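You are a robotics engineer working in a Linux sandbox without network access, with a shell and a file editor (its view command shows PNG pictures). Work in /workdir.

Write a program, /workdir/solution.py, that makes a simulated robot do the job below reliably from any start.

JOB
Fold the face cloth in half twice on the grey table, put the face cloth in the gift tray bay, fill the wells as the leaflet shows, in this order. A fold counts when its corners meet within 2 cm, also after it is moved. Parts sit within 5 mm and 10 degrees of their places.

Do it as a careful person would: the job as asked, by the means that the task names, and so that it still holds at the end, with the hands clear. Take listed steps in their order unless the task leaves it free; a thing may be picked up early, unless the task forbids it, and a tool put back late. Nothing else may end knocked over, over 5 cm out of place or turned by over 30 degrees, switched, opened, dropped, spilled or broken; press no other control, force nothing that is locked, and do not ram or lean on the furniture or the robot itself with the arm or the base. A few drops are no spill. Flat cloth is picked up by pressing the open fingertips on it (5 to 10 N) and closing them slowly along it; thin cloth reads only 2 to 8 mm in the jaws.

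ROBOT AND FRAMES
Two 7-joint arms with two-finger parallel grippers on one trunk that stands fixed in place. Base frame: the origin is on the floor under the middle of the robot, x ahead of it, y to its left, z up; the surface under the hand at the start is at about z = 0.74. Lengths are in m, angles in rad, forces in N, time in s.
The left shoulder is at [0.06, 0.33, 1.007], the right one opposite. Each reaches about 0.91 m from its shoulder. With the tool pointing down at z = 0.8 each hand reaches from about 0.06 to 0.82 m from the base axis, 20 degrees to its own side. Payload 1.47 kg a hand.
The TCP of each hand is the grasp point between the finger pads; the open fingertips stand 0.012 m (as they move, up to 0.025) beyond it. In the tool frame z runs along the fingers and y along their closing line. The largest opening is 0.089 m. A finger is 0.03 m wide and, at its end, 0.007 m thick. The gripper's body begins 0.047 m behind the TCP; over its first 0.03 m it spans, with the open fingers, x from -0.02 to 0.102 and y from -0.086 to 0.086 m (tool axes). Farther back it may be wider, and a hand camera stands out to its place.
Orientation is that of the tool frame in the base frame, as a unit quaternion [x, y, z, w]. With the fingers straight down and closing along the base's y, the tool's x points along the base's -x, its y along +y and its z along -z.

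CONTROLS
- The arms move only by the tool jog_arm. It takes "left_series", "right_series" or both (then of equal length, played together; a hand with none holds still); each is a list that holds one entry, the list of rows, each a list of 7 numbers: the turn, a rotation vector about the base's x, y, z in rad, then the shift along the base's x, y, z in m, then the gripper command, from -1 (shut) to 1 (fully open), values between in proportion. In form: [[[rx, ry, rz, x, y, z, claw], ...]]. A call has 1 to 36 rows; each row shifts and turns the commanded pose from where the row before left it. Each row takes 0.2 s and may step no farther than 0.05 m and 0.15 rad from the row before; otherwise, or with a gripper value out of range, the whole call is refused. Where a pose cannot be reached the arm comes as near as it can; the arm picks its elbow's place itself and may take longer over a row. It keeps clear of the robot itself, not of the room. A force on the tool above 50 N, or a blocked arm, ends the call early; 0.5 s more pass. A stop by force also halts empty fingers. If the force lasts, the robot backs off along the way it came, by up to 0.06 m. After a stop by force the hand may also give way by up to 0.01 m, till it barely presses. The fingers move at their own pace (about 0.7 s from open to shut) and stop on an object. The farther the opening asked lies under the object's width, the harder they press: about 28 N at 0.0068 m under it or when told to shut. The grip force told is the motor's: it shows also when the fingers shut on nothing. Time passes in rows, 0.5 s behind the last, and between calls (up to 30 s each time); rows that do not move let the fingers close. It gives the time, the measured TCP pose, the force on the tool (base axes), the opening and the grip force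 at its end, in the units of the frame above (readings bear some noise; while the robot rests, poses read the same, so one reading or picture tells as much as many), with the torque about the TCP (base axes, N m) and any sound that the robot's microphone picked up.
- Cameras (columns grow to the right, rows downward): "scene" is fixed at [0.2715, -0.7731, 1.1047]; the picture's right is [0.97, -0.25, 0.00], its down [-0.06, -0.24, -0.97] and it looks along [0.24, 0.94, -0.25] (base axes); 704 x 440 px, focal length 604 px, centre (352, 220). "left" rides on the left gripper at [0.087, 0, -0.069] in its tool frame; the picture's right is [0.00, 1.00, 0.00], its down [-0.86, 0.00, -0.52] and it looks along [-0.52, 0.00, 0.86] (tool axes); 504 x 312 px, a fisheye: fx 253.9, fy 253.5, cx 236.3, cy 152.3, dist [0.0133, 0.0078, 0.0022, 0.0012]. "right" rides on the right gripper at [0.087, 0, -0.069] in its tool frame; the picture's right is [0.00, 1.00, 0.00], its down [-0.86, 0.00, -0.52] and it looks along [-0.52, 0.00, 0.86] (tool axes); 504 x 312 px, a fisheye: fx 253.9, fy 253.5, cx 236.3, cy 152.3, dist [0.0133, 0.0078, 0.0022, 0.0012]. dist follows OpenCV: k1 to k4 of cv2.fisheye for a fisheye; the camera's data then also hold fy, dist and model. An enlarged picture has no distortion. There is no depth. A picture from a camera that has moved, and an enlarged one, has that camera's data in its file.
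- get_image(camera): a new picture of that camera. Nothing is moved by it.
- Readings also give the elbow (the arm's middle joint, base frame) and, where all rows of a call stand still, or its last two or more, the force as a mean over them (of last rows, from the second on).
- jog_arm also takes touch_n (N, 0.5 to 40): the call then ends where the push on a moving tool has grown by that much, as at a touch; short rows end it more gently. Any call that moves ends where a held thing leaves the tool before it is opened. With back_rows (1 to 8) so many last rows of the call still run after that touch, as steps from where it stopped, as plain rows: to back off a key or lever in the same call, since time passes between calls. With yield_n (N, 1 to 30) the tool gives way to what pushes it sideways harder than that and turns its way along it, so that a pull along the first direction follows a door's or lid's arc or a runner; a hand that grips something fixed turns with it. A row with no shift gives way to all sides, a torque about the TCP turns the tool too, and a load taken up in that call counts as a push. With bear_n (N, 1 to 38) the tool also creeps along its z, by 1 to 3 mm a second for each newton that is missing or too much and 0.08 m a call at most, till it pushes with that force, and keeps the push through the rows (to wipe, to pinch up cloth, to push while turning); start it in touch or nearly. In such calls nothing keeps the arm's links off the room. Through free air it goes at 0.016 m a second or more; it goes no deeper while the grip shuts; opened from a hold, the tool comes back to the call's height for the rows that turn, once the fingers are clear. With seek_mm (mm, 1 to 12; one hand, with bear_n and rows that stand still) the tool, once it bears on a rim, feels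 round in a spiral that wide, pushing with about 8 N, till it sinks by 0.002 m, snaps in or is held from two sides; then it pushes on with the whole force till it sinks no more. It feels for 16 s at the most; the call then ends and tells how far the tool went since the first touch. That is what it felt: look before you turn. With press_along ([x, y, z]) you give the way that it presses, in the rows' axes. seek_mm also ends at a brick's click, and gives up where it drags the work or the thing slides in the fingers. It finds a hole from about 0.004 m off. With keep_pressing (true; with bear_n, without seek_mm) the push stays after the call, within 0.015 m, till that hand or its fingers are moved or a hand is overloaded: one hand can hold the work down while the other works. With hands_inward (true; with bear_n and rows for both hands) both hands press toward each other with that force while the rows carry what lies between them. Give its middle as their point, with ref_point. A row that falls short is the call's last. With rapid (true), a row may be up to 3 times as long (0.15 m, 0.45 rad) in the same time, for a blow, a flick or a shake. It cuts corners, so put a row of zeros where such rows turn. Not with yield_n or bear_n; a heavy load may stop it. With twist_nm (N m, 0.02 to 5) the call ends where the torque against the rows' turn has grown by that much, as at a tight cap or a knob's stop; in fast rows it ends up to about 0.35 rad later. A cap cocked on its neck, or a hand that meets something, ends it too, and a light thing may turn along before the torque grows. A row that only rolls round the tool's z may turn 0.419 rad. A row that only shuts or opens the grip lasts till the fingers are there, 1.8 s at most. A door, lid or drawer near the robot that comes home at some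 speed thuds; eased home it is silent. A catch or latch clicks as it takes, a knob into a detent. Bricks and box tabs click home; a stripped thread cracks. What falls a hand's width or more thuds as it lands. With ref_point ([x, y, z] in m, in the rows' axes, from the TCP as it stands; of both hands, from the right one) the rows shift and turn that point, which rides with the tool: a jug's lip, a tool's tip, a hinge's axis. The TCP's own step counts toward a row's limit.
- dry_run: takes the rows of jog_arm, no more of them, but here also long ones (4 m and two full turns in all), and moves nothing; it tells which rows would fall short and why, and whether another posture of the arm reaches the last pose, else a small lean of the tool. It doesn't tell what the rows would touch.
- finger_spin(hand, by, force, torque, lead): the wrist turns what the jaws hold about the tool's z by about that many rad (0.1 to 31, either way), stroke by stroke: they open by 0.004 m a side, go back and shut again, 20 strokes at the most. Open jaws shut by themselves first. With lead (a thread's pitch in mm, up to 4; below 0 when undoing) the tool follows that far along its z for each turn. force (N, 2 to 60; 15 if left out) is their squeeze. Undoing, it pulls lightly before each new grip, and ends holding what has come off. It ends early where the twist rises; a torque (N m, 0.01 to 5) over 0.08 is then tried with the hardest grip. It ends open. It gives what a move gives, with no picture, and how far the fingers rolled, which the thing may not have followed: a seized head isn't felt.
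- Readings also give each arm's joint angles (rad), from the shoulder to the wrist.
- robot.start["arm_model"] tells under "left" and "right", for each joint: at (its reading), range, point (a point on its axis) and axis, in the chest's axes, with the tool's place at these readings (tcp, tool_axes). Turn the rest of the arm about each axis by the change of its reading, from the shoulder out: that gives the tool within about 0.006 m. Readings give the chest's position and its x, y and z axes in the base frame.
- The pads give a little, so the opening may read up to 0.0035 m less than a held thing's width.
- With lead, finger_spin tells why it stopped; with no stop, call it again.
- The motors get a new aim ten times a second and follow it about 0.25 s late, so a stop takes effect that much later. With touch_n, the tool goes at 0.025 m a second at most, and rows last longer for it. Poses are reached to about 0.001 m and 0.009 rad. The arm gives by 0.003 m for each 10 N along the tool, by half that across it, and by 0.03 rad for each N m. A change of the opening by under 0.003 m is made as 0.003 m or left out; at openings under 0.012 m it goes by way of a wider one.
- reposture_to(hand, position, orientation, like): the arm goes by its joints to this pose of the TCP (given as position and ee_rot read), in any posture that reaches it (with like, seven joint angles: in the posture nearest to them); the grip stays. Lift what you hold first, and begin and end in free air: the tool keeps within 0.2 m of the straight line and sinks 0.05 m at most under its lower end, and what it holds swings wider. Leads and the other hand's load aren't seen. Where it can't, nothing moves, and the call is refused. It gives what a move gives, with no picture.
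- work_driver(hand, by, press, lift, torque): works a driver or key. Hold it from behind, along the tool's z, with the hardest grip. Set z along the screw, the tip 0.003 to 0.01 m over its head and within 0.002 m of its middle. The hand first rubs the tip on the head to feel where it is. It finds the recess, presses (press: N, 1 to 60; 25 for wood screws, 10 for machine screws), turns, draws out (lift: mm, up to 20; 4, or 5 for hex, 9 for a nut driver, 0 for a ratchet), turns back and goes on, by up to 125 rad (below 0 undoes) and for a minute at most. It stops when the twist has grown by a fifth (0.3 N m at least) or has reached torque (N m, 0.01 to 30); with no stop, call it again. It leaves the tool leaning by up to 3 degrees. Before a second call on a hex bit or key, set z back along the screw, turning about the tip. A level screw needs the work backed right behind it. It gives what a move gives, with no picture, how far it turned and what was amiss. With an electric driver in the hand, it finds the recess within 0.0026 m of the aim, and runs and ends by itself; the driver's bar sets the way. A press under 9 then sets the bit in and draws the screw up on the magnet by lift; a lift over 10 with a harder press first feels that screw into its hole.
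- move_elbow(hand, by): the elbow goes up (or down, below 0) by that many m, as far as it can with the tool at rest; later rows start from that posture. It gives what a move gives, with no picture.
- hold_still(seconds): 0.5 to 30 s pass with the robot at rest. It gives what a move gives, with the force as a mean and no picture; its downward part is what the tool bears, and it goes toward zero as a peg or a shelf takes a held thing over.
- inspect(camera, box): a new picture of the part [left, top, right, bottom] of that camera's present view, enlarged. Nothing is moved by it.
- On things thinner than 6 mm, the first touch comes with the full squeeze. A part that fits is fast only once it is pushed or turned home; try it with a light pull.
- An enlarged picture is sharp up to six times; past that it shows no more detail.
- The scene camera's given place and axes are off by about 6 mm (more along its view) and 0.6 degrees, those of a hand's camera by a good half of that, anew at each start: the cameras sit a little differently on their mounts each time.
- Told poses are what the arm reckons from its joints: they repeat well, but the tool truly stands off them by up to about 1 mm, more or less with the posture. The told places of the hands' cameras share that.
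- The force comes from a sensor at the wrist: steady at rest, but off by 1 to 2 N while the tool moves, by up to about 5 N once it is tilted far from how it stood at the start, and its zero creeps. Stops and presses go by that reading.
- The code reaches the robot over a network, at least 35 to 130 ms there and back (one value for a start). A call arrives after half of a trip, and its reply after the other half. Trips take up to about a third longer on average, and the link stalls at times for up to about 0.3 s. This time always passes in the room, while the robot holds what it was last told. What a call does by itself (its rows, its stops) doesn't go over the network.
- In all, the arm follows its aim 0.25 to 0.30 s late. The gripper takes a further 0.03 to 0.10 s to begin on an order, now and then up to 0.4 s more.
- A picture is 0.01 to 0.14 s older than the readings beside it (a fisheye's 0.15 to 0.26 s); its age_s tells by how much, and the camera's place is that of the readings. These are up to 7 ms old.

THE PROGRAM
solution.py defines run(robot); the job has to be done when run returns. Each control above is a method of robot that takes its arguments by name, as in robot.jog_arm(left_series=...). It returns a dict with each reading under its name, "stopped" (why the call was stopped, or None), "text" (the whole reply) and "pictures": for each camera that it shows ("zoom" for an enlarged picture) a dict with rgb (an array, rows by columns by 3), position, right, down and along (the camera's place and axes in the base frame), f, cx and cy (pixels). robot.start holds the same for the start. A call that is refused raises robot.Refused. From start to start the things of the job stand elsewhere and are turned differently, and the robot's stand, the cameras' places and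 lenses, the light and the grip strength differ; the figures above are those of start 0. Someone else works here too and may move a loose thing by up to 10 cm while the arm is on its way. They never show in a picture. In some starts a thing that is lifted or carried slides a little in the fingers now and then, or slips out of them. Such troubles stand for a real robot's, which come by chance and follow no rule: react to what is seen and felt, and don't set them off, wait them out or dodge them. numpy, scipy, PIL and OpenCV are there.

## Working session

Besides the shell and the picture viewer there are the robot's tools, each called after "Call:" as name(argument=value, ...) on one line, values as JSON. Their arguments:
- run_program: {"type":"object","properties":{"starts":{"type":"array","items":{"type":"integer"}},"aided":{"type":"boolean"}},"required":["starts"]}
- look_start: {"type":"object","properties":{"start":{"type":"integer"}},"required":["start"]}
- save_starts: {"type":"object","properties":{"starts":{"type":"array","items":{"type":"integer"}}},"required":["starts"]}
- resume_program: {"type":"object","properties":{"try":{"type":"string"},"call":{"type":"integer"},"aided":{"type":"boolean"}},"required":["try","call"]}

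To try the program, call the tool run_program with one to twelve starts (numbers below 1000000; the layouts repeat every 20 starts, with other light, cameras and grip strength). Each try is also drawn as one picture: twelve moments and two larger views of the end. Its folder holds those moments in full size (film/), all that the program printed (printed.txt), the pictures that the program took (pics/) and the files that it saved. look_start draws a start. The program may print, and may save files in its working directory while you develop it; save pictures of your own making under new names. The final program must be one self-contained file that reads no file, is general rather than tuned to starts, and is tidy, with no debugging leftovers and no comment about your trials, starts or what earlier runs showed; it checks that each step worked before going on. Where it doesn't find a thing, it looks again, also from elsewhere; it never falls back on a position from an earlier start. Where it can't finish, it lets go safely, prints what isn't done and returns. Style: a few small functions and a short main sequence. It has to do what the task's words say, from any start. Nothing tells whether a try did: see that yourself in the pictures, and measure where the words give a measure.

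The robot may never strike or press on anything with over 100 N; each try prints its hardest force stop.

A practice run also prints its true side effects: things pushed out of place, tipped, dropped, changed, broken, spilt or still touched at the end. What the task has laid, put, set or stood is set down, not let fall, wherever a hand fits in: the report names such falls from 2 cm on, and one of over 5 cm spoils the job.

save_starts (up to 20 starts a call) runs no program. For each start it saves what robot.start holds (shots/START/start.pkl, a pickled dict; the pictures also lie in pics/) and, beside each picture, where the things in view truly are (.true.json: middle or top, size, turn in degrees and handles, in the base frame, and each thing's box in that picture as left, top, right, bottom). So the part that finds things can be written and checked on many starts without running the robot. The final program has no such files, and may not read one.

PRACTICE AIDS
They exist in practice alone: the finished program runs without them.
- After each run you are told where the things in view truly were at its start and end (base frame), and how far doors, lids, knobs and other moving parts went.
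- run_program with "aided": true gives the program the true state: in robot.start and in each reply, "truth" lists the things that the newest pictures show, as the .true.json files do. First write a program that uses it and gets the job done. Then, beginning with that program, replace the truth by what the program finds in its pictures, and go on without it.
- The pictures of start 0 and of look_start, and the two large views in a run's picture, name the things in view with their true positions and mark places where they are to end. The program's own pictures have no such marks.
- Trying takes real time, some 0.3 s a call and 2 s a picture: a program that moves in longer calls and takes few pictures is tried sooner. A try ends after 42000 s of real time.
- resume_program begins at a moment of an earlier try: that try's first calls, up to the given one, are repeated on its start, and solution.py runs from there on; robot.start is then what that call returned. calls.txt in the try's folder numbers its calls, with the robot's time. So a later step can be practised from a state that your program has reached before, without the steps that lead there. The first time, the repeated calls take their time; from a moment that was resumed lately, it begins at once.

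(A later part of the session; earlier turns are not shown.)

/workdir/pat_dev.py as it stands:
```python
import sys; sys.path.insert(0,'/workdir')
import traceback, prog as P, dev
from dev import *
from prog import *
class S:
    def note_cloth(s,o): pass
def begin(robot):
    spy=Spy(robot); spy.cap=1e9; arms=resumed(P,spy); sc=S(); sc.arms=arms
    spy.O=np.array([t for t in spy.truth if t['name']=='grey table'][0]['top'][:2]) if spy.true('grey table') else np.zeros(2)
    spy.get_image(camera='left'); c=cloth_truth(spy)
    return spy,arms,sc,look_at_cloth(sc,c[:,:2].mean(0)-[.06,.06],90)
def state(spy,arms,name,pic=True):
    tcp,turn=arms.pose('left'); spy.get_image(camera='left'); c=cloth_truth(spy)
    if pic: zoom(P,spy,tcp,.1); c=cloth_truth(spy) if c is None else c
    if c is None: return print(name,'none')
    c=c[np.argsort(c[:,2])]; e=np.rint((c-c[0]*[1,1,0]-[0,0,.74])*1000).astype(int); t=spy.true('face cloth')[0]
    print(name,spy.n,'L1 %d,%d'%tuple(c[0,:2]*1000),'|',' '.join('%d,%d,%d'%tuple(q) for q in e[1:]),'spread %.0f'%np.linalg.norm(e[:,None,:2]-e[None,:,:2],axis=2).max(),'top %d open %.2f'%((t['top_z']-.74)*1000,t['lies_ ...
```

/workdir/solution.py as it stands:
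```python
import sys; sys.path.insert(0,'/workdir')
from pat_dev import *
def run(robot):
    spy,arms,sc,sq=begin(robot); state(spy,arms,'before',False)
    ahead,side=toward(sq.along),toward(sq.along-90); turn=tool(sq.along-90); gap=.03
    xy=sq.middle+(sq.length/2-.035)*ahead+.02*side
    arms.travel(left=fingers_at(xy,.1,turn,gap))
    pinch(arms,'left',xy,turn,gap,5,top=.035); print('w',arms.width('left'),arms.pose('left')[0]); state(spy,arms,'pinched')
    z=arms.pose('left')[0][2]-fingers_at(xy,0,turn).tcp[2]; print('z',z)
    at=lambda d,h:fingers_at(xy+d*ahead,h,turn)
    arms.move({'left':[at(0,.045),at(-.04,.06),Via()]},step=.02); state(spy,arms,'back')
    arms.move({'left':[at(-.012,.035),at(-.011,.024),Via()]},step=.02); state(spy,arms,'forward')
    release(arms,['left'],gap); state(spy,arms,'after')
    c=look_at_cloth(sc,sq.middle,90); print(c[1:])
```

```bash
cd /workdir; echo ------; cat dev.py; echo -----; diff prog.py runs/038_start229/solution.py; echo ----; cat t43.py
```

```text
------
"""logging wrappers for development"""
import os,time,pickle,functools,numpy as np
np.set_printoptions(suppress=True,linewidth=200,precision=4)
def log(*a):
    with open('log.txt','a') as f: print(*a,file=f)
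def start_no(): return int(os.getcwd().split('start')[-1].split('_')[0])
class Cap(BaseException): pass
class Spy:
    def __init__(s,r): s._r=r; s.start=r.start; s.Refused=r.Refused; s.t=0; s.n=0; s.truth=r.start.get('truth'); s.known={}; s.shots=[]; s.cap=1200
    def true(s,name): return [t for t in s.truth or [] if name in t['name']]
    def __getattr__(s,n):
        def f(**k):
            if s.t>s.cap: raise Cap()
            t=time.time(); r=getattr(s._r,n)(**k); s.t=r.get('time',s.t); s.n+=1
            if 'truth' in r and r['pictures']: s.truth=r['truth']
            keep=[l for l in r['text'].split('\n') if not any(x in l for x in('chest','elbow','joint','torque','ee_rot')) or 'reach' in l or 'stop' in l]
            with open('texts.txt','a') as g: print(s.n,n,'real %.1f'%(time.time()-t),{a:(len(b[0]) if 'series' in a else b) for a,b in k.items()},' | '.join(keep),file=g)
            for l in r['text'].split('\n'):
                if 'out of reach' in l: log('   !!',s.n,l[:170])
            return r
        return f
def fmt(x):
    if isinstance(x,np.ndarray): return str(np.round(x,4)) if x.size<13 else 'arr'
    if isinstance(x,(tuple,list)): return '('+','.join(fmt(y) for y in x[:12])+')'
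    if isinstance(x,float): return '%.4f'%x
    if isinstance(x,dict): return 'dict'
    return str(x) if isinstance(x,(str,int,bool,np.bool_,type(None))) else '.'
def trace(P,spy,names,args=True):
    for n in names.split():
        def w(f,n=n):
            @functools.wraps(f)
            def g(*a,**k):
                r=f(*a,**k); log('%d t=%.1f'%(spy.n,spy.t),n,fmt([x for x in a if fmt(x) not in('.','dict')]) if args else '','->',fmt(r)); return r
            return g
        setattr(P,n,w(getattr(P,n)))
def keep_pictures(P,spy):
    f=P.Arms.picture
    def g(self,hand,point,radius):
        p=f(self,hand,point,radius); q=dict(p,rgb=np.clip(p['rgb'],0,400).astype(np.float16),point=np.array(point))
        pickle.dump((q,spy.truth,{k:v for k,v in self.now.items() if k not in('pictures','truth','text')}),open('pic_%03d.pkl'%spy.n,'wb')); return p
    P.Arms.picture=g
def cloth_truth(spy):
    t=spy.true('face cloth'); return np.array(t[0]['own_corners']) if t else None
def cstr(spy,O):
    c=cloth_truth(spy)
    if c is None: return 'none'
    c=np.rint((c-[*O,.74])*1000).astype(int); t=spy.true('face cloth')[0]
    d=c[:,None]-c[None]; sp=np.linalg.norm(d[...,:2],axis=2).max()
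    if sp<90:
        m=np.rint(c[:,:2].mean(0)).astype(int)
        return 'at %d,%d: '%tuple(m)+' '.join('%d,%d,%d'%tuple(q-[*m,0]) for q in c)+' SPREAD %d/%d open %.2f top %d'%(sp,np.linalg.norm(d,axis=2).max(),t['lies_open'],(t['top_z']-.74)*1000)
    return ' '.join('%d,%d,%d'%tuple(q) for q in c)+' open %.2f top %d'%(t['lies_open'],(t['top_z']-.74)*1000)
def watch_cloth(P,spy):
    """truth of the corners at each picture, and a scene picture after each move with cloth in a hand"""
    import cv2
    O=np.array([t for t in spy.start['truth'] if t['name']=='grey table'][0]['top'][:2]); spy.O=O; spy.on=False; spy.both=False
    f=P.Arms.picture
    def g(self,hand,point,radius):
        p=f(self,hand,point,radius)
        if spy.on: log('   pic',spy.n,hand,cstr(spy,O))
        return p
    P.Arms.picture=g
    m=P.Arms.move
    def h(self,ways,*a,**k):
        r=m(self,ways,*a,**k)
        if spy.on and any(self.asked[x]==0 for x in ways) and (len(ways)==1 or spy.both):
            w=' '.join('%s w%.1f tip%s'%(x[0],self.width(x)*1000,np.rint((self.pose(x)[0]+self.pose(x)[1][:,2]*.0245-[*O,.74])*1000).astype(int)) for x in ways)
            zoom(P,spy,self.pose(list(ways)[0])[0])
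            log('   mv',spy.n,'t%.1f'%spy.t,w,'|',cstr(spy,O),'STOP' if r else '')
        return r
    P.Arms.move=h
def watch_parts(P,spy):
    """true place of the held part against the program's idea, just before it goes in"""
    f=P.insert
    def g(arms,shape,foot,xy,turn):
        spy.get_image(camera='right'); b=P.foot_place(arms,foot)
        c=[t for t in spy.truth if any(k in t['name'] for k in('guest','vial','balm'))]
        if c:
            t=min(c,key=lambda t:np.linalg.norm(np.array(t['centre'])-b-[0,0,.02]))
            held='%s w%.1f %s tilt %d'%(kind_of(t['name']),arms.width('right')*1000,np.round((np.array(t['centre'])-[0,0,t['size'][2]/2]-b)*1000,1),t['tilt'])
        else: held='?'
        if spy.miss: xy=xy+spy.miss(); held+=' MISS'
        t0=spy.t; r=f(arms,shape,foot,xy,turn); log('   %d'%spy.n,held,'insert %s took %.1f foot z %.1f'%(r,spy.t-t0,(P.foot_place(arms,foot)[2]-.744)*1000)); return r
< truncated lines 138-1619 >
...SHOULDER, 0.018)
<     return True
< 
< 
< def open_and_fold(scene, cloth, start, tries):
<     """One step toward the first fold: drags the cloth within reach, shakes or spreads it out, or folds it. Gives its new place."""
<     arms, corners = scene.arms, corner_pair(cloth.outline)
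<     ready = corners and can_take(scene, *corners)
<     twist = corners and wrap(80 - heading(corners[1].at - corners[0].at))
<     goal, right_end = start + [-0.01, -0.015], cloth.outline[cloth.outline[:, 1].argmin()]
<     if corners and not ready and abs(twist) < 45 and tries % 3 < 2:
<         return drag(scene, cloth.outline, corners[0].at, goal - corners[0].at, twist)
<     pair = corners if ready else spreading_pair(scene, cloth.outline, start)
<     if pair is None and right_end[1] > goal[1] + 0.04 and tries % 3 < 2:
<         return drag(scene, cloth.outline, right_end, goal - right_end, 0)
<     if pair is None or (not ready and tries % 6 == 5):
<         return shake_out(scene, cloth.outline, start)
<     if take_corners(arms, *pair):
<         span = hang(arms, start, min(0.75 * SIDE, dist(pair[0].at, pair[1].at) - 0.01))
<         if not (ready and abs(span - HELD_SIDE) < 0.018 and both_hold(arms) and first_fold(arms, start, span, askew(*pair))):
<             lay_flat(arms, start, span)
<     else:
<         release(arms, SHOULDER, CORNER_GAP)
<     arms.travel(right=REST["right"])
<     return start + [-0.02, 0.12]
< 
< 
< def second_fold(arms, strip):
<     """Pinches both layers in the middle of the strip's right end, and turns that over onto the left end."""
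<     ahead, turn = toward(strip.along), reaching("left", strip.middle, 0.08, strip.along - 90)
<     start = strip.middle + END_GRIP * ahead
<     end = strip.middle + END_GOAL[0] * ahead + END_GOAL[1] * toward(strip.along - 90)
<     arms.travel(left=fingers_at(start, 0.1, turn, END_GAP))
<     for force in (7, 9, 10):
<         if pinch(arms, "left", start, turn, END_GAP + (force - 7) * 2 * MM, force) and arms.width("left") > 0.0076:
<             arc = [fingers_at(start + (end - start) * (2 * s + 1 - np.cos(np.pi * s)) / 4,
<                               0.008 + 0.08 * np.sin(np.pi * s) + 0.02 * s, turn) for s in np.arange(1, 11) / 10]
<             arms.move({"left": arc}, step=0.035)
<             return release_toward(arms, strip.along, 0.035)
<         release_toward(arms, strip.along + 180)
< 
< 
< def smooth(arms, square):
<     """Brushes over the folded cloth toward its open side, which turns over an end that lies folded back."""
<     ahead, turn = toward(square.along), reaching("left", square.middle, 0, square.along - 90)
<     stations = ((-0.035, 0.1), (-0.035, 0.045), (-0.015, 0.029), (0.07, 0.027), (0.08, 0.09))
<     way = [fingers_at(square.middle + shift * ahead, height, turn, 0.014) for shift, height in stations]
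<     arms.travel(left=way[0])
<     arms.move({"left": way[1:]}, step=0.025)
< 
< 
< def slide(arms, square, goal, facing, twist):
<     """Slides the folded cloth under the open fingertips till its middle is at `goal`, and turns it by `twist`."""
<     turn, there = reaching("left", square.middle, 0, facing), reaching("left", goal, 0, facing + twist)
<     arms.travel(left=fingers_at(square.middle, 0.12, turn, OPEN))
<     arms.move({"left": [fingers_at(square.middle, 0.04, turn, OPEN), Via()]})
<     arms.move({"left": [fingers_at(square.middle, -0.005, turn, OPEN)]}, touch_n=3)
<     height = arms.pose("left")[0][2] - fingers_at(square.middle, 0, turn, OPEN).tcp[2]
<     arms.move({"left": [fingers_at(goal, height, there, OPEN), Via()]}, step=0.025, swing=0.12, bear_n=3, press_along=[0, 0, -1])
<     arms.move({"left": [Via(arms.pose("left")[0] + 0.07 * UP)]})
< 
< 
< def lower_finger_at(xy, height, turn, opening=0.0):
<     """The Via that puts the tip of a rolled hand's lower finger over xy, at a height above the table."""
<     gap = max(opening, 0.01)
<     return Via(at_height(xy, TABLE + height) + turn @ [0, gap / 2, -tip_length(gap)], turn, opening)
< 
< 
< def take_open_side(scene, square):
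<     """Clamps all layers where the cloth's open side juts out over the table's edge. Tells whether they are held."""
<     arms, turn = scene.arms, tool(90, 0, 60)
<     xy = np.array([scene.edge - 0.006, (square.middle + toward(square.along) * square.length / 2)[1]])
<     arms.travel(left=fingers_at(xy - [0.02, 0], 0.14, tool(90), 0.075))
<     way = [lower_finger_at(xy - [back, 0], height, turn, 0.075) for back, height in ((0.05, 0.04), (0.05, -0.03), (0, -0.03), (0, -0.006))]
<     if not arms.move({"left": way}, step=0.03) and arms.arrived("left", way[-1]):
<         arms.move({"left": [lower_finger_at(xy, -0.003, turn, gap) for gap in (0.06, 0.045, 0.03, 0.015, 0, 0, 0)]})
<         if arms.width("left") > 0.009:
<             return True
<     arms.move({"left": [way[-1], *way[1::-1], fingers_at(xy, 0.14, tool(90), 0.075)]}, step=0.03)
<     return False
< 
< 
< def lay_in_bay(scene):
<     """Lifts the clamped cloth off the table and lays it in the bay, its fold first."""
<     arms, here = scene.arms, scene.arms.pose("left")[0][:2]
< 
<     def over_bay(along, height, roll):
<         xy = on_tray(scene.tray, np.add(BAY_MIDDLE, (0, along)))
<         return within_reach("left", lower_finger_at(xy, height, tool(scene.tray[2], 0, roll)), at_height(xy, TABLE + height))
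< 
<     way = [lower_finger_at(here + [ahead, 0], height, tool(90, 0, roll))
<            for ahead, height, roll in ((0.025, 0.04, 50), (0.055, 0.095, 35), (0.1, 0.15, 20))]
<     way += [over_bay(*station) for station in ((0.22, 0.15, 20), (-0.055, 0.145, 25), (-0.055, 0.145, 25))]
<     if not arms.move({"left": way}, step=0.03) and has_cloth(arms, "left"):
<         stations = ((-0.055, 0.115, 28), (-0.03, 0.095, 37), (0.005, 0.065, 46), (0.031, 0.04, 50), (0.036, 0.028, 50))
<         arms.move({"left": [over_bay(*station) for station in stations] + [Via()]}, step=0.025)
<     tcp, turn = arms.pose("left")
<     free = tcp + 0.013 * turn[:, 1]
<     arms.move({"left": [Via(free, None, 0.036), Via(), Via(free - 0.05 * turn[:, 2]), Via(free - 0.06 * turn[:, 2] + 0.06 * UP)]}, step=0.02)
< 
< 
< def make_room(scene, start):
<     """Accounts for all parts, drawing the cloth aside if one may be under it, and clears them off the folding place."""
<     cloth = look_at_cloth(scene, start + [0.06, 0.04], 90)
<     if scene.missing():
<         scene.arms.travel(left=REST["left"])
<         scene.note_parts(scene.overview() + scene.all_round(scene.tray[:2] + [-0.18, 0.28]))
<     if scene.missing():
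<         scene.arms.travel(right=REST["right"])
<         scene.lost = cloth.middle
<         cloth = look_at_cloth(scene, drag(scene, cloth.outline, cloth.middle, np.array([-0.14, 0.1]), 20), 90)
<     scene.arms.travel(left=REST["left"])
<     if scene.missing():
<         tidy_up(scene)
<     for _ in range(4):
<         if not clear_away(scene, lambda xy, shape: start[1] - (0.06 if shape is SOAP else 0.12) - xy[..., 1]):
<             tidy_up(scene)
<     scene.arms.travel(right=REST["right"]._replace(opening=OPEN))
<     return cloth.middle
< 
< 
< def cloth_into_bay(scene):
<     """Looks at the cloth and takes the step that is due, till it lies folded twice in the middle of the bay."""
<     arms = scene.arms
<     start = np.array([scene.edge + 0.145, scene.tray[1] + 0.355])
<     near, along, smoothed, tries = make_room(scene, start), 90, False, 0
<     for _ in range(24):
<         cloth = look_at_cloth(scene, near, along)
<         near, along, bay = cloth.middle, cloth.along, on_tray(scene.tray, BAY_MIDDLE)
<         brink = np.array([scene.edge + BRINK, min(0.58, start[1] + 0.39)])
<         if cloth.folds == 2 and cloth.ragged and not smoothed:
<             smooth(arms, cloth)
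<         elif cloth.folds == 0 or cloth.ragged:
<             near, along, tries = open_and_fold(scene, cloth, start, tries), 90, tries + 1
<         elif cloth.folds == 1:
<             second_fold(arms, cloth)
<         elif dist(near, bay) < 0.014:
<             arms.travel(left=REST["left"])
<             return True
<         elif dist(near, bay) < 0.06:
<             slide(arms, cloth, bay, (along + 45) % 90 - 45, (scene.tray[2] - along + 45) % 90 - 45)
<         elif abs(near[0] - brink[0]) > 0.005 or abs(near[1] - brink[1]) > 0.03 or abs(wrap(along - 180)) > 8:
<             slide(arms, cloth, brink, along % 360 - 180, 180 - along % 360)
<             near, along = brink, 180
<         else:
<             scene.note_tray()
<             arms.travel(right=REST["right"])
<             if take_open_side(scene, cloth):
<                 lay_in_bay(scene)
<                 near, along = on_tray(scene.tray, BAY_MIDDLE), scene.tray[2] + 90
<         smoothed = cloth.ragged
<     raise Trouble("the face cloth would not fold")
< 
< 
< # ---------------------------------------------------------------- the job
< 
< PATIENCE = 2400  # s; after that no more is spent on mishaps
< 
< 
< def let_go_safely(arms):
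<     """Lowers what the hands hold till it rests, opens them and lifts them clear."""
<     for hand in SHOULDER:
<         if arms.asked[hand] == 0:
<             arms.move({hand: [Via(at_height(arms.pose(hand)[0][:2], TABLE + 0.035))]}, touch_n=3)
<             release(arms, [hand], max(0.04, arms.width(hand) + 0.01))
<     for hand in SHOULDER:
<         tcp, _ = arms.pose(hand)
<         arms.move({hand: [Via(at_height(tcp[:2], max(tcp[2], TABLE + 0.2)))]})
<     arms.move({hand: [arms.halfway(hand, REST[hand]), REST[hand]] for hand in SHOULDER})
< 
< 
< def attempt(arms, step, *arguments):
<     """Runs a step. If it runs into trouble of any kind, says so, lets go safely and gives None."""
<     try:
<         return step(*arguments)
<     except Exception as trouble:
<         print(f"{step.__name__}: {trouble}")
<         let_go_safely(arms)
<         return None
< 
< 
< def fill_wells(scene):
<     """Fills the wells in the leaflet's order, tidying up after each mishap, and checks them all at the end."""
<     failures = dict.fromkeys(WELLS, 0)
<     for _ in range(3):
<         for well in WELLS:
<             while well not in scene.filled and failures[well] < 5 and not attempt(scene.arms, fill, scene, well):
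<                 failures[well] += 1
<                 if scene.arms.now["time"] < PATIENCE:
<                     attempt(scene.arms, tidy_up, scene)
<         attempt(scene.arms, scene.note_wells)
<         if len(scene.filled) == len(WELLS):
<             return
< 
< 
---
> import sys; sys.path.insert(0,'/workdir')
> import functools, traceback
> import prog as P, dev
> from dev import *
> from prog import *
1585,1595c7,39
<     arms = Arms(robot)
<     scene = attempt(arms, Scene, arms) or attempt(arms, Scene, arms)
<     if scene is None:
<         return print("Not done: nothing was begun, as the table could not be surveyed.")
<     if not any(attempt(arms, cloth_into_bay, scene) for _ in range(2)):
<         print("Not done: the face cloth does not lie folded in the bay.")
<     fill_wells(scene)
<     for well in WELLS:
<         if well not in scene.filled:
<             print(f"Not done: a well lacks its part ({well.kind}).")
<     let_go_safely(arms)
---
>     spy=Spy(robot); s=start_no(); spy.cap=620 if s%20==14 else 400
>     keep_pictures(P,spy); watch_cloth(P,spy); watch_strays(P,spy)
>     lc=P.look_at_cloth; seen=[0]
>     def stage(arms,name):
>         tcp,turn=arms.pose('left'); zoom(P,spy,tcp,.14); c=cloth_truth(spy)
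>         if c is None: spy.get_image(camera='left'); c=cloth_truth(spy)
>         tip=tcp+turn[:,2]*.0245
>         log('  ST',name,spy.n,'w%.1f'%(arms.width('left')*1000),'tip','%d,%d,%d'%tuple(np.rint((tip-[*spy.O,.74])*1000)),'|',' '.join('%d,%d,%d'%tuple(np.rint((q-[*spy.O,.74])*1000)) for q in c) if c is not None else 'none')
>     def look(scene,near,along):
>         c=lc(scene,near,along); log('%d t=%.0f cloth folds %d rag %d L%d W%d a%d |'%(spy.n,spy.t,c.folds,c.ragged,c.length*1000,c.width*1000,c.along),cstr(spy,spy.O),'edge %.1f'%((scene.edge-spy.O[0])*1000))
>         if c.folds==2 and not c.ragged and abs(wrap(c.along-90))<30:
>             corner=at_height(c.middle+c.length/2*toward(c.along)+(c.width/2-.02)*toward(c.along-90),TABLE+.015)
>             for aside in (-42,0,42):
>                 scene.arms.look('left',corner,c.along-90,.25,.06,25,8,aside); log('  CU',spy.n,aside)
>         if c.middle[1]<spy.O[1]-.15: raise Cap()
>         return c
>     P.look_at_cloth=look
>     trace(P,spy,'shake_out drag take_corners hang first_fold lay_flat second_fold smooth take_open_side make_room',args=False)
>     mv=P.Arms.move; where=[None]
>     def move(self,ways,*a,**k):
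>         r=mv(self,ways,*a,**k)
>         if where[0] and self.asked['left']==0: stage(self,where[0])
>         return r
>     P.Arms.move=move
>     for n in ('second_fold','take_open_side','lay_in_bay'):
>         def w(f,n=n):
>             def g(*a):
>                 where[0]=n; r=f(*a); where[0]=None; return r
>             return g
>         setattr(P,n,w(getattr(P,n)))
>     try: P.run(spy)
>     except Cap: log('CAP')
>     except Exception: log(traceback.format_exc())
----
import glob,re,sys,pickle,numpy as np, prog as P
np.set_printoptions(suppress=True,linewidth=200)
rows=[]
for d in sorted(sum([glob.glob('runs/%s_start*'%r) for r in sys.argv[1:]],[])):
    L=[l for l in open(d+'/log.txt') if ' cloth folds' in l]
    def load(l):
        n=int(l.split()[0]); p,tr,now=pickle.load(open(d+'/pic_%03d.pkl'%n,'rb')); p['rgb']=p['rgb'].astype(np.float32)
        return n,p,np.array([t for t in tr if t['name']=='face cloth'][0]['own_corners'])
    i=[k for k,l in enumerate(L) if 'folds 1 rag 0' in l]
    if not i or i[-1]+1>=len(L): continue
    n,p,c=load(L[i[-1]]); o=P.cloth_outline(p,p['point'][:2],.27,P.TABLE+.01); s=P.as_cloth(p,o,90)
    A=np.array([P.toward(s.along-90),P.toward(s.along)]); q=(c[:,:2]-s.middle)@A.T*1000
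    n2,p2,c2=load(L[i[-1]+1]); q2=(c2[:,:2]-s.middle)@A.T*1000
    # order: bottom-left, bottom-right, top-right, top-left
    left=np.argsort(-q[:,1])[:2]; bl=left[c2[left,2].argmin()]; tl=left[c2[left,2].argmax()]
    br=[k for k in range(4) if k not in left and (k-bl)%2][0]; tr=6-bl-tl-br
    n3,p3,c3=load(L[-1]); e=(c3[:,:2]-c3[bl,:2])*1000
    w=[re.search(r'left_width: ([\d.]+)',l) for l in open(d+'/texts.txt') if n<int(l.split()[0])<n2 and 'bear_n' in l]
    f=lambda v:'(%3.0f,%3.0f)'%tuple(v)
    sp=np.linalg.norm(e[:,None]-e[None],axis=2).max()
    print(d[5:].replace('_start',' ').ljust(8),'L%3.0f W%3.0f a%3.0f'%(s.length*1000,s.width*1000,s.along),'BL',f(q[bl]),'BR',f(q[br]),'Lf',f(q[tl]-q[bl]),'R',f(q[tr]-q[br]),'w',[round(float(x[1])*1000,1) for x in w],'| BLmv',f(q2[bl]-q[bl]),'top',f(q2[br]-q2[bl]),'3rd',f(q2[tr]-q2[bl]),'2nd',f(q2[tl]-q2[bl]),'| end',f(e[br]),f(e[tr]),f(e[tl]),'%.0f'%sp)
```

```bash
cd /workdir; ls runs | sed 's/_start.*//' | sort | uniq -c; diff prog.py runs/033_start54/solution.py | tail -60; cat t53.py; cat t55.py; cat m3.py; nproc
```

```text
      1 002
      1 003
      4 004
      8 005
      6 006
      6 007
      8 008
      1 009
      1 010
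      1 011
      1 012
     11 013
      6 014
     12 015
     12 016
     12 017
     12 018
     12 019
      3 020
     12 021
     12 022
     12 023
     12 024
      2 025
     12 026
      1 027
     12 028
     12 029
     12 030
     12 031
     12 032
     12 033
      9 034
     12 035
     12 036
      1 037
     12 038
      1 039
      1 040
<         tcp, _ = arms.pose(hand)
<         arms.move({hand: [Via(at_height(tcp[:2], max(tcp[2], TABLE + 0.2)))]})
<     arms.move({hand: [arms.halfway(hand, REST[hand]), REST[hand]] for hand in SHOULDER})
< 
< 
< def attempt(arms, step, *arguments):
<     """Runs a step. If it runs into trouble of any kind, says so, lets go safely and gives None."""
<     try:
<         return step(*arguments)
<     except Exception as trouble:
<         print(f"{step.__name__}: {trouble}")
<         let_go_safely(arms)
<         return None
< 
< 
< def fill_wells(scene):
<     """Fills the wells in the leaflet's order, tidying up after each mishap, and checks them all at the end."""
<     failures = dict.fromkeys(WELLS, 0)
<     for _ in range(3):
<         for well in WELLS:
<             while well not in scene.filled and failures[well] < 5 and not attempt(scene.arms, fill, scene, well):
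<                 failures[well] += 1
<                 if scene.arms.now["time"] < PATIENCE:
<                     attempt(scene.arms, tidy_up, scene)
<         attempt(scene.arms, scene.note_wells)
<         if len(scene.filled) == len(WELLS):
<             return
< 
< 
---
> import sys; sys.path.insert(0,'/workdir')
> import functools, traceback
> import prog as P, dev
> from dev import *
> from prog import *
1585,1595c7,18
<     arms = Arms(robot)
<     scene = attempt(arms, Scene, arms) or attempt(arms, Scene, arms)
<     if scene is None:
<         return print("Not done: nothing was begun, as the table could not be surveyed.")
<     if not any(attempt(arms, cloth_into_bay, scene) for _ in range(2)):
<         print("Not done: the face cloth does not lie folded in the bay.")
<     fill_wells(scene)
<     for well in WELLS:
<         if well not in scene.filled:
<             print(f"Not done: a well lacks its part ({well.kind}).")
<     let_go_safely(arms)
---
>     spy=Spy(robot); s=start_no(); spy.cap=520 if s%20==14 else 330
>     keep_pictures(P,spy); watch_cloth(P,spy); watch_strays(P,spy)
>     lc=P.look_at_cloth
>     def look(scene,near,along):
>         c=lc(scene,near,along); log('%d t=%.0f cloth folds %d rag %d L%d W%d a%d |'%(spy.n,spy.t,c.folds,c.ragged,c.length*1000,c.width*1000,c.along),cstr(spy,spy.O),'edge %.1f'%((scene.edge-spy.O[0])*1000))
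>         if c.middle[1]<spy.O[1]-.15: raise Cap()
>         return c
>     P.look_at_cloth=look
>     trace(P,spy,'shake_out drag take_corners hang first_fold lay_flat second_fold smooth take_open_side make_room',args=False)
>     try: P.run(spy)
>     except Cap: log('CAP')
>     except Exception: log(traceback.format_exc())
import glob,re,sys,pickle,numpy as np, prog as P
np.set_printoptions(suppress=True,linewidth=200,precision=2)
rows=[]
for d in sorted(sum([glob.glob('runs/%s_start*'%r) for r in sys.argv[1:]],[])):
  try:
    L=[l for l in open(d+'/log.txt') if ' cloth folds' in l]
    def load(l):
        n=int(l.split()[0]); p,tr,now=pickle.load(open(d+'/pic_%03d.pkl'%n,'rb')); p['rgb']=p['rgb'].astype(np.float32)
        return n,p,np.array([t for t in tr if t['name']=='face cloth'][0]['own_corners'])
    i=[k for k,l in enumerate(L) if 'folds 1 rag 0' in l]
    if not i or i[-1]+1>=len(L): continue
    n,p,c=load(L[i[-1]]); o=P.cloth_outline(p,p['point'][:2],.27,P.TABLE+.01); s=P.as_cloth(p,o,90)
    A=np.array([P.toward(s.along-90),P.toward(s.along)]); q=(c[:,:2]-s.middle)@A.T*1000
    n2,p2,c2=load(L[i[-1]+1]); q2=(c2[:,:2]-s.middle)@A.T*1000
    left=np.argsort(-q[:,1])[:2]; bl=left[c2[left,2].argmin()]; tl=left[c2[left,2].argmax()]
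    br=[k for k in range(4) if k not in left and (k-bl)%2][0]; tr=6-bl-tl-br
    w=[float(re.search(r'left_width: ([\d.]+)',l)[1])*1000 for l in open(d+'/texts.txt') if n<int(l.split()[0])<n2 and 'bear_n' in l]
    oo=(o-s.middle)@A.T*1000
    def end(sign,x0,x1): m=(oo[:,0]>x0)&(oo[:,0]<x1)&(oo[:,1]*sign>100); return np.median(oo[m,1])
    def sidex(sign,y0,y1): m=(oo[:,1]>y0)&(oo[:,1]<y1)&(oo[:,0]*sign>40); return np.median(oo[m,0])
    rows.append(dict(run=d[5:8],s=d[14:],L=s.length*1000,W=s.width*1000,a=s.along,BLx=q[bl,0],BLy=q[bl,1],BRx=q[br,0],BRy=q[br,1],TLx=q[tl,0],TLy=q[tl,1],TRx=q[tr,0],TRy=q[tr,1],w=w[-1],nw=len(w),
      Rf=end(-1,25,55),Rm=end(-1,-15,15),Rn=end(-1,-55,-25),Lf=end(1,25,55),Lm=end(1,-15,15),Ln=end(1,-55,-25),FR=sidex(1,-120,-80),FL=sidex(1,80,120),NR=sidex(-1,-120,-80),NL=sidex(-1,80,120),
      mv=q2[bl,1]-q[bl,1],D=q2[br,1]-q2[bl,1],X=q2[br,0]-q2[bl,0],top=q2[br,1],third=q2[tr,1]-q2[bl,1]))
  except Exception as e: print(d,e)
pickle.dump(rows,open('t53.pkl','wb'))
import glob,re,pickle,numpy as np, prog as P
np.set_printoptions(suppress=True,linewidth=200,precision=0)
for d in sorted(glob.glob('runs/038_start*')):
    L=open(d+'/log.txt').read().split('\n')
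    v=lambda s:np.array([[int(x) for x in t.split(',')] for t in re.findall(r'-?\d+,-?\d+,-?\d+',s)])
    i=[k for k,l in enumerate(L) if 'folds 1 rag 0' in l][-1]; c0=v(L[i]); st=[v(l) for l in L if 'ST second' in l]
    l=[l for l in L[i:] if 'folds 2' in l][0]; m=np.array([*map(int,re.search(r'at (-?\d+),(-?\d+)',l).groups()),0]); c1=v(l)+m
    a=int(re.search(r' a(\d+)',L[i])[1])+.5; A=np.array([[*P.toward(a-90),0],[*P.toward(a),0],[0,0,1]]); tp,te=st[0][0],st[1][0]
    f=lambda q:'(%3.0f,%3.0f,%2.0f)'%tuple(A@q)
    z=np.array([1,1,0])
    print(d[-3:],'BR-pinch',f(c0[1]-tp*z),'pinched',f(st[0][2]-tp*z),f(st[0][3]-tp*z),'held',f(st[1][2]-te*z),f(st[1][3]-te*z),'final',f(c1[1]-te*z),f(c1[2]-te*z),'BL',f(st[1][1]-te*z),f(c1[0]-te*z),re.search(r'w[\d.]+',[l for l in L if 'ST second' in l][1])[0])
import glob,cv2,numpy as np,json,sys
# python m3.py run first last size : montage of a plain run's pictures
d='runs/'+sys.argv[1]; a,b,S=map(int,sys.argv[2:5])
tiles=[]
for f in sorted(glob.glob(d+'/pics/*_zoom.png'),key=lambda f:int(f.split('/')[-1].split('_')[0])):
    n=int(f.split('/')[-1].split('_')[0])
    if a<=n<=b:
        im=cv2.imread(f); t=np.zeros((S,S,3),np.uint8); k=S/max(im.shape[:2]); r=cv2.resize(im,None,fx=k,fy=k,interpolation=cv2.INTER_AREA); t[:r.shape[0],:r.shape[1]]=r[:S,:S]
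        cv2.putText(t,str(n),(3,18),0,0.6,(0,0,255),2); tiles.append(t)
C=1920//S
while len(tiles)%C: tiles.append(np.zeros((S,S,3),np.uint8))
cv2.imwrite('v/a.png',np.vstack([np.hstack(tiles[i:i+C]) for i in range(0,len(tiles),C)]))
2
```

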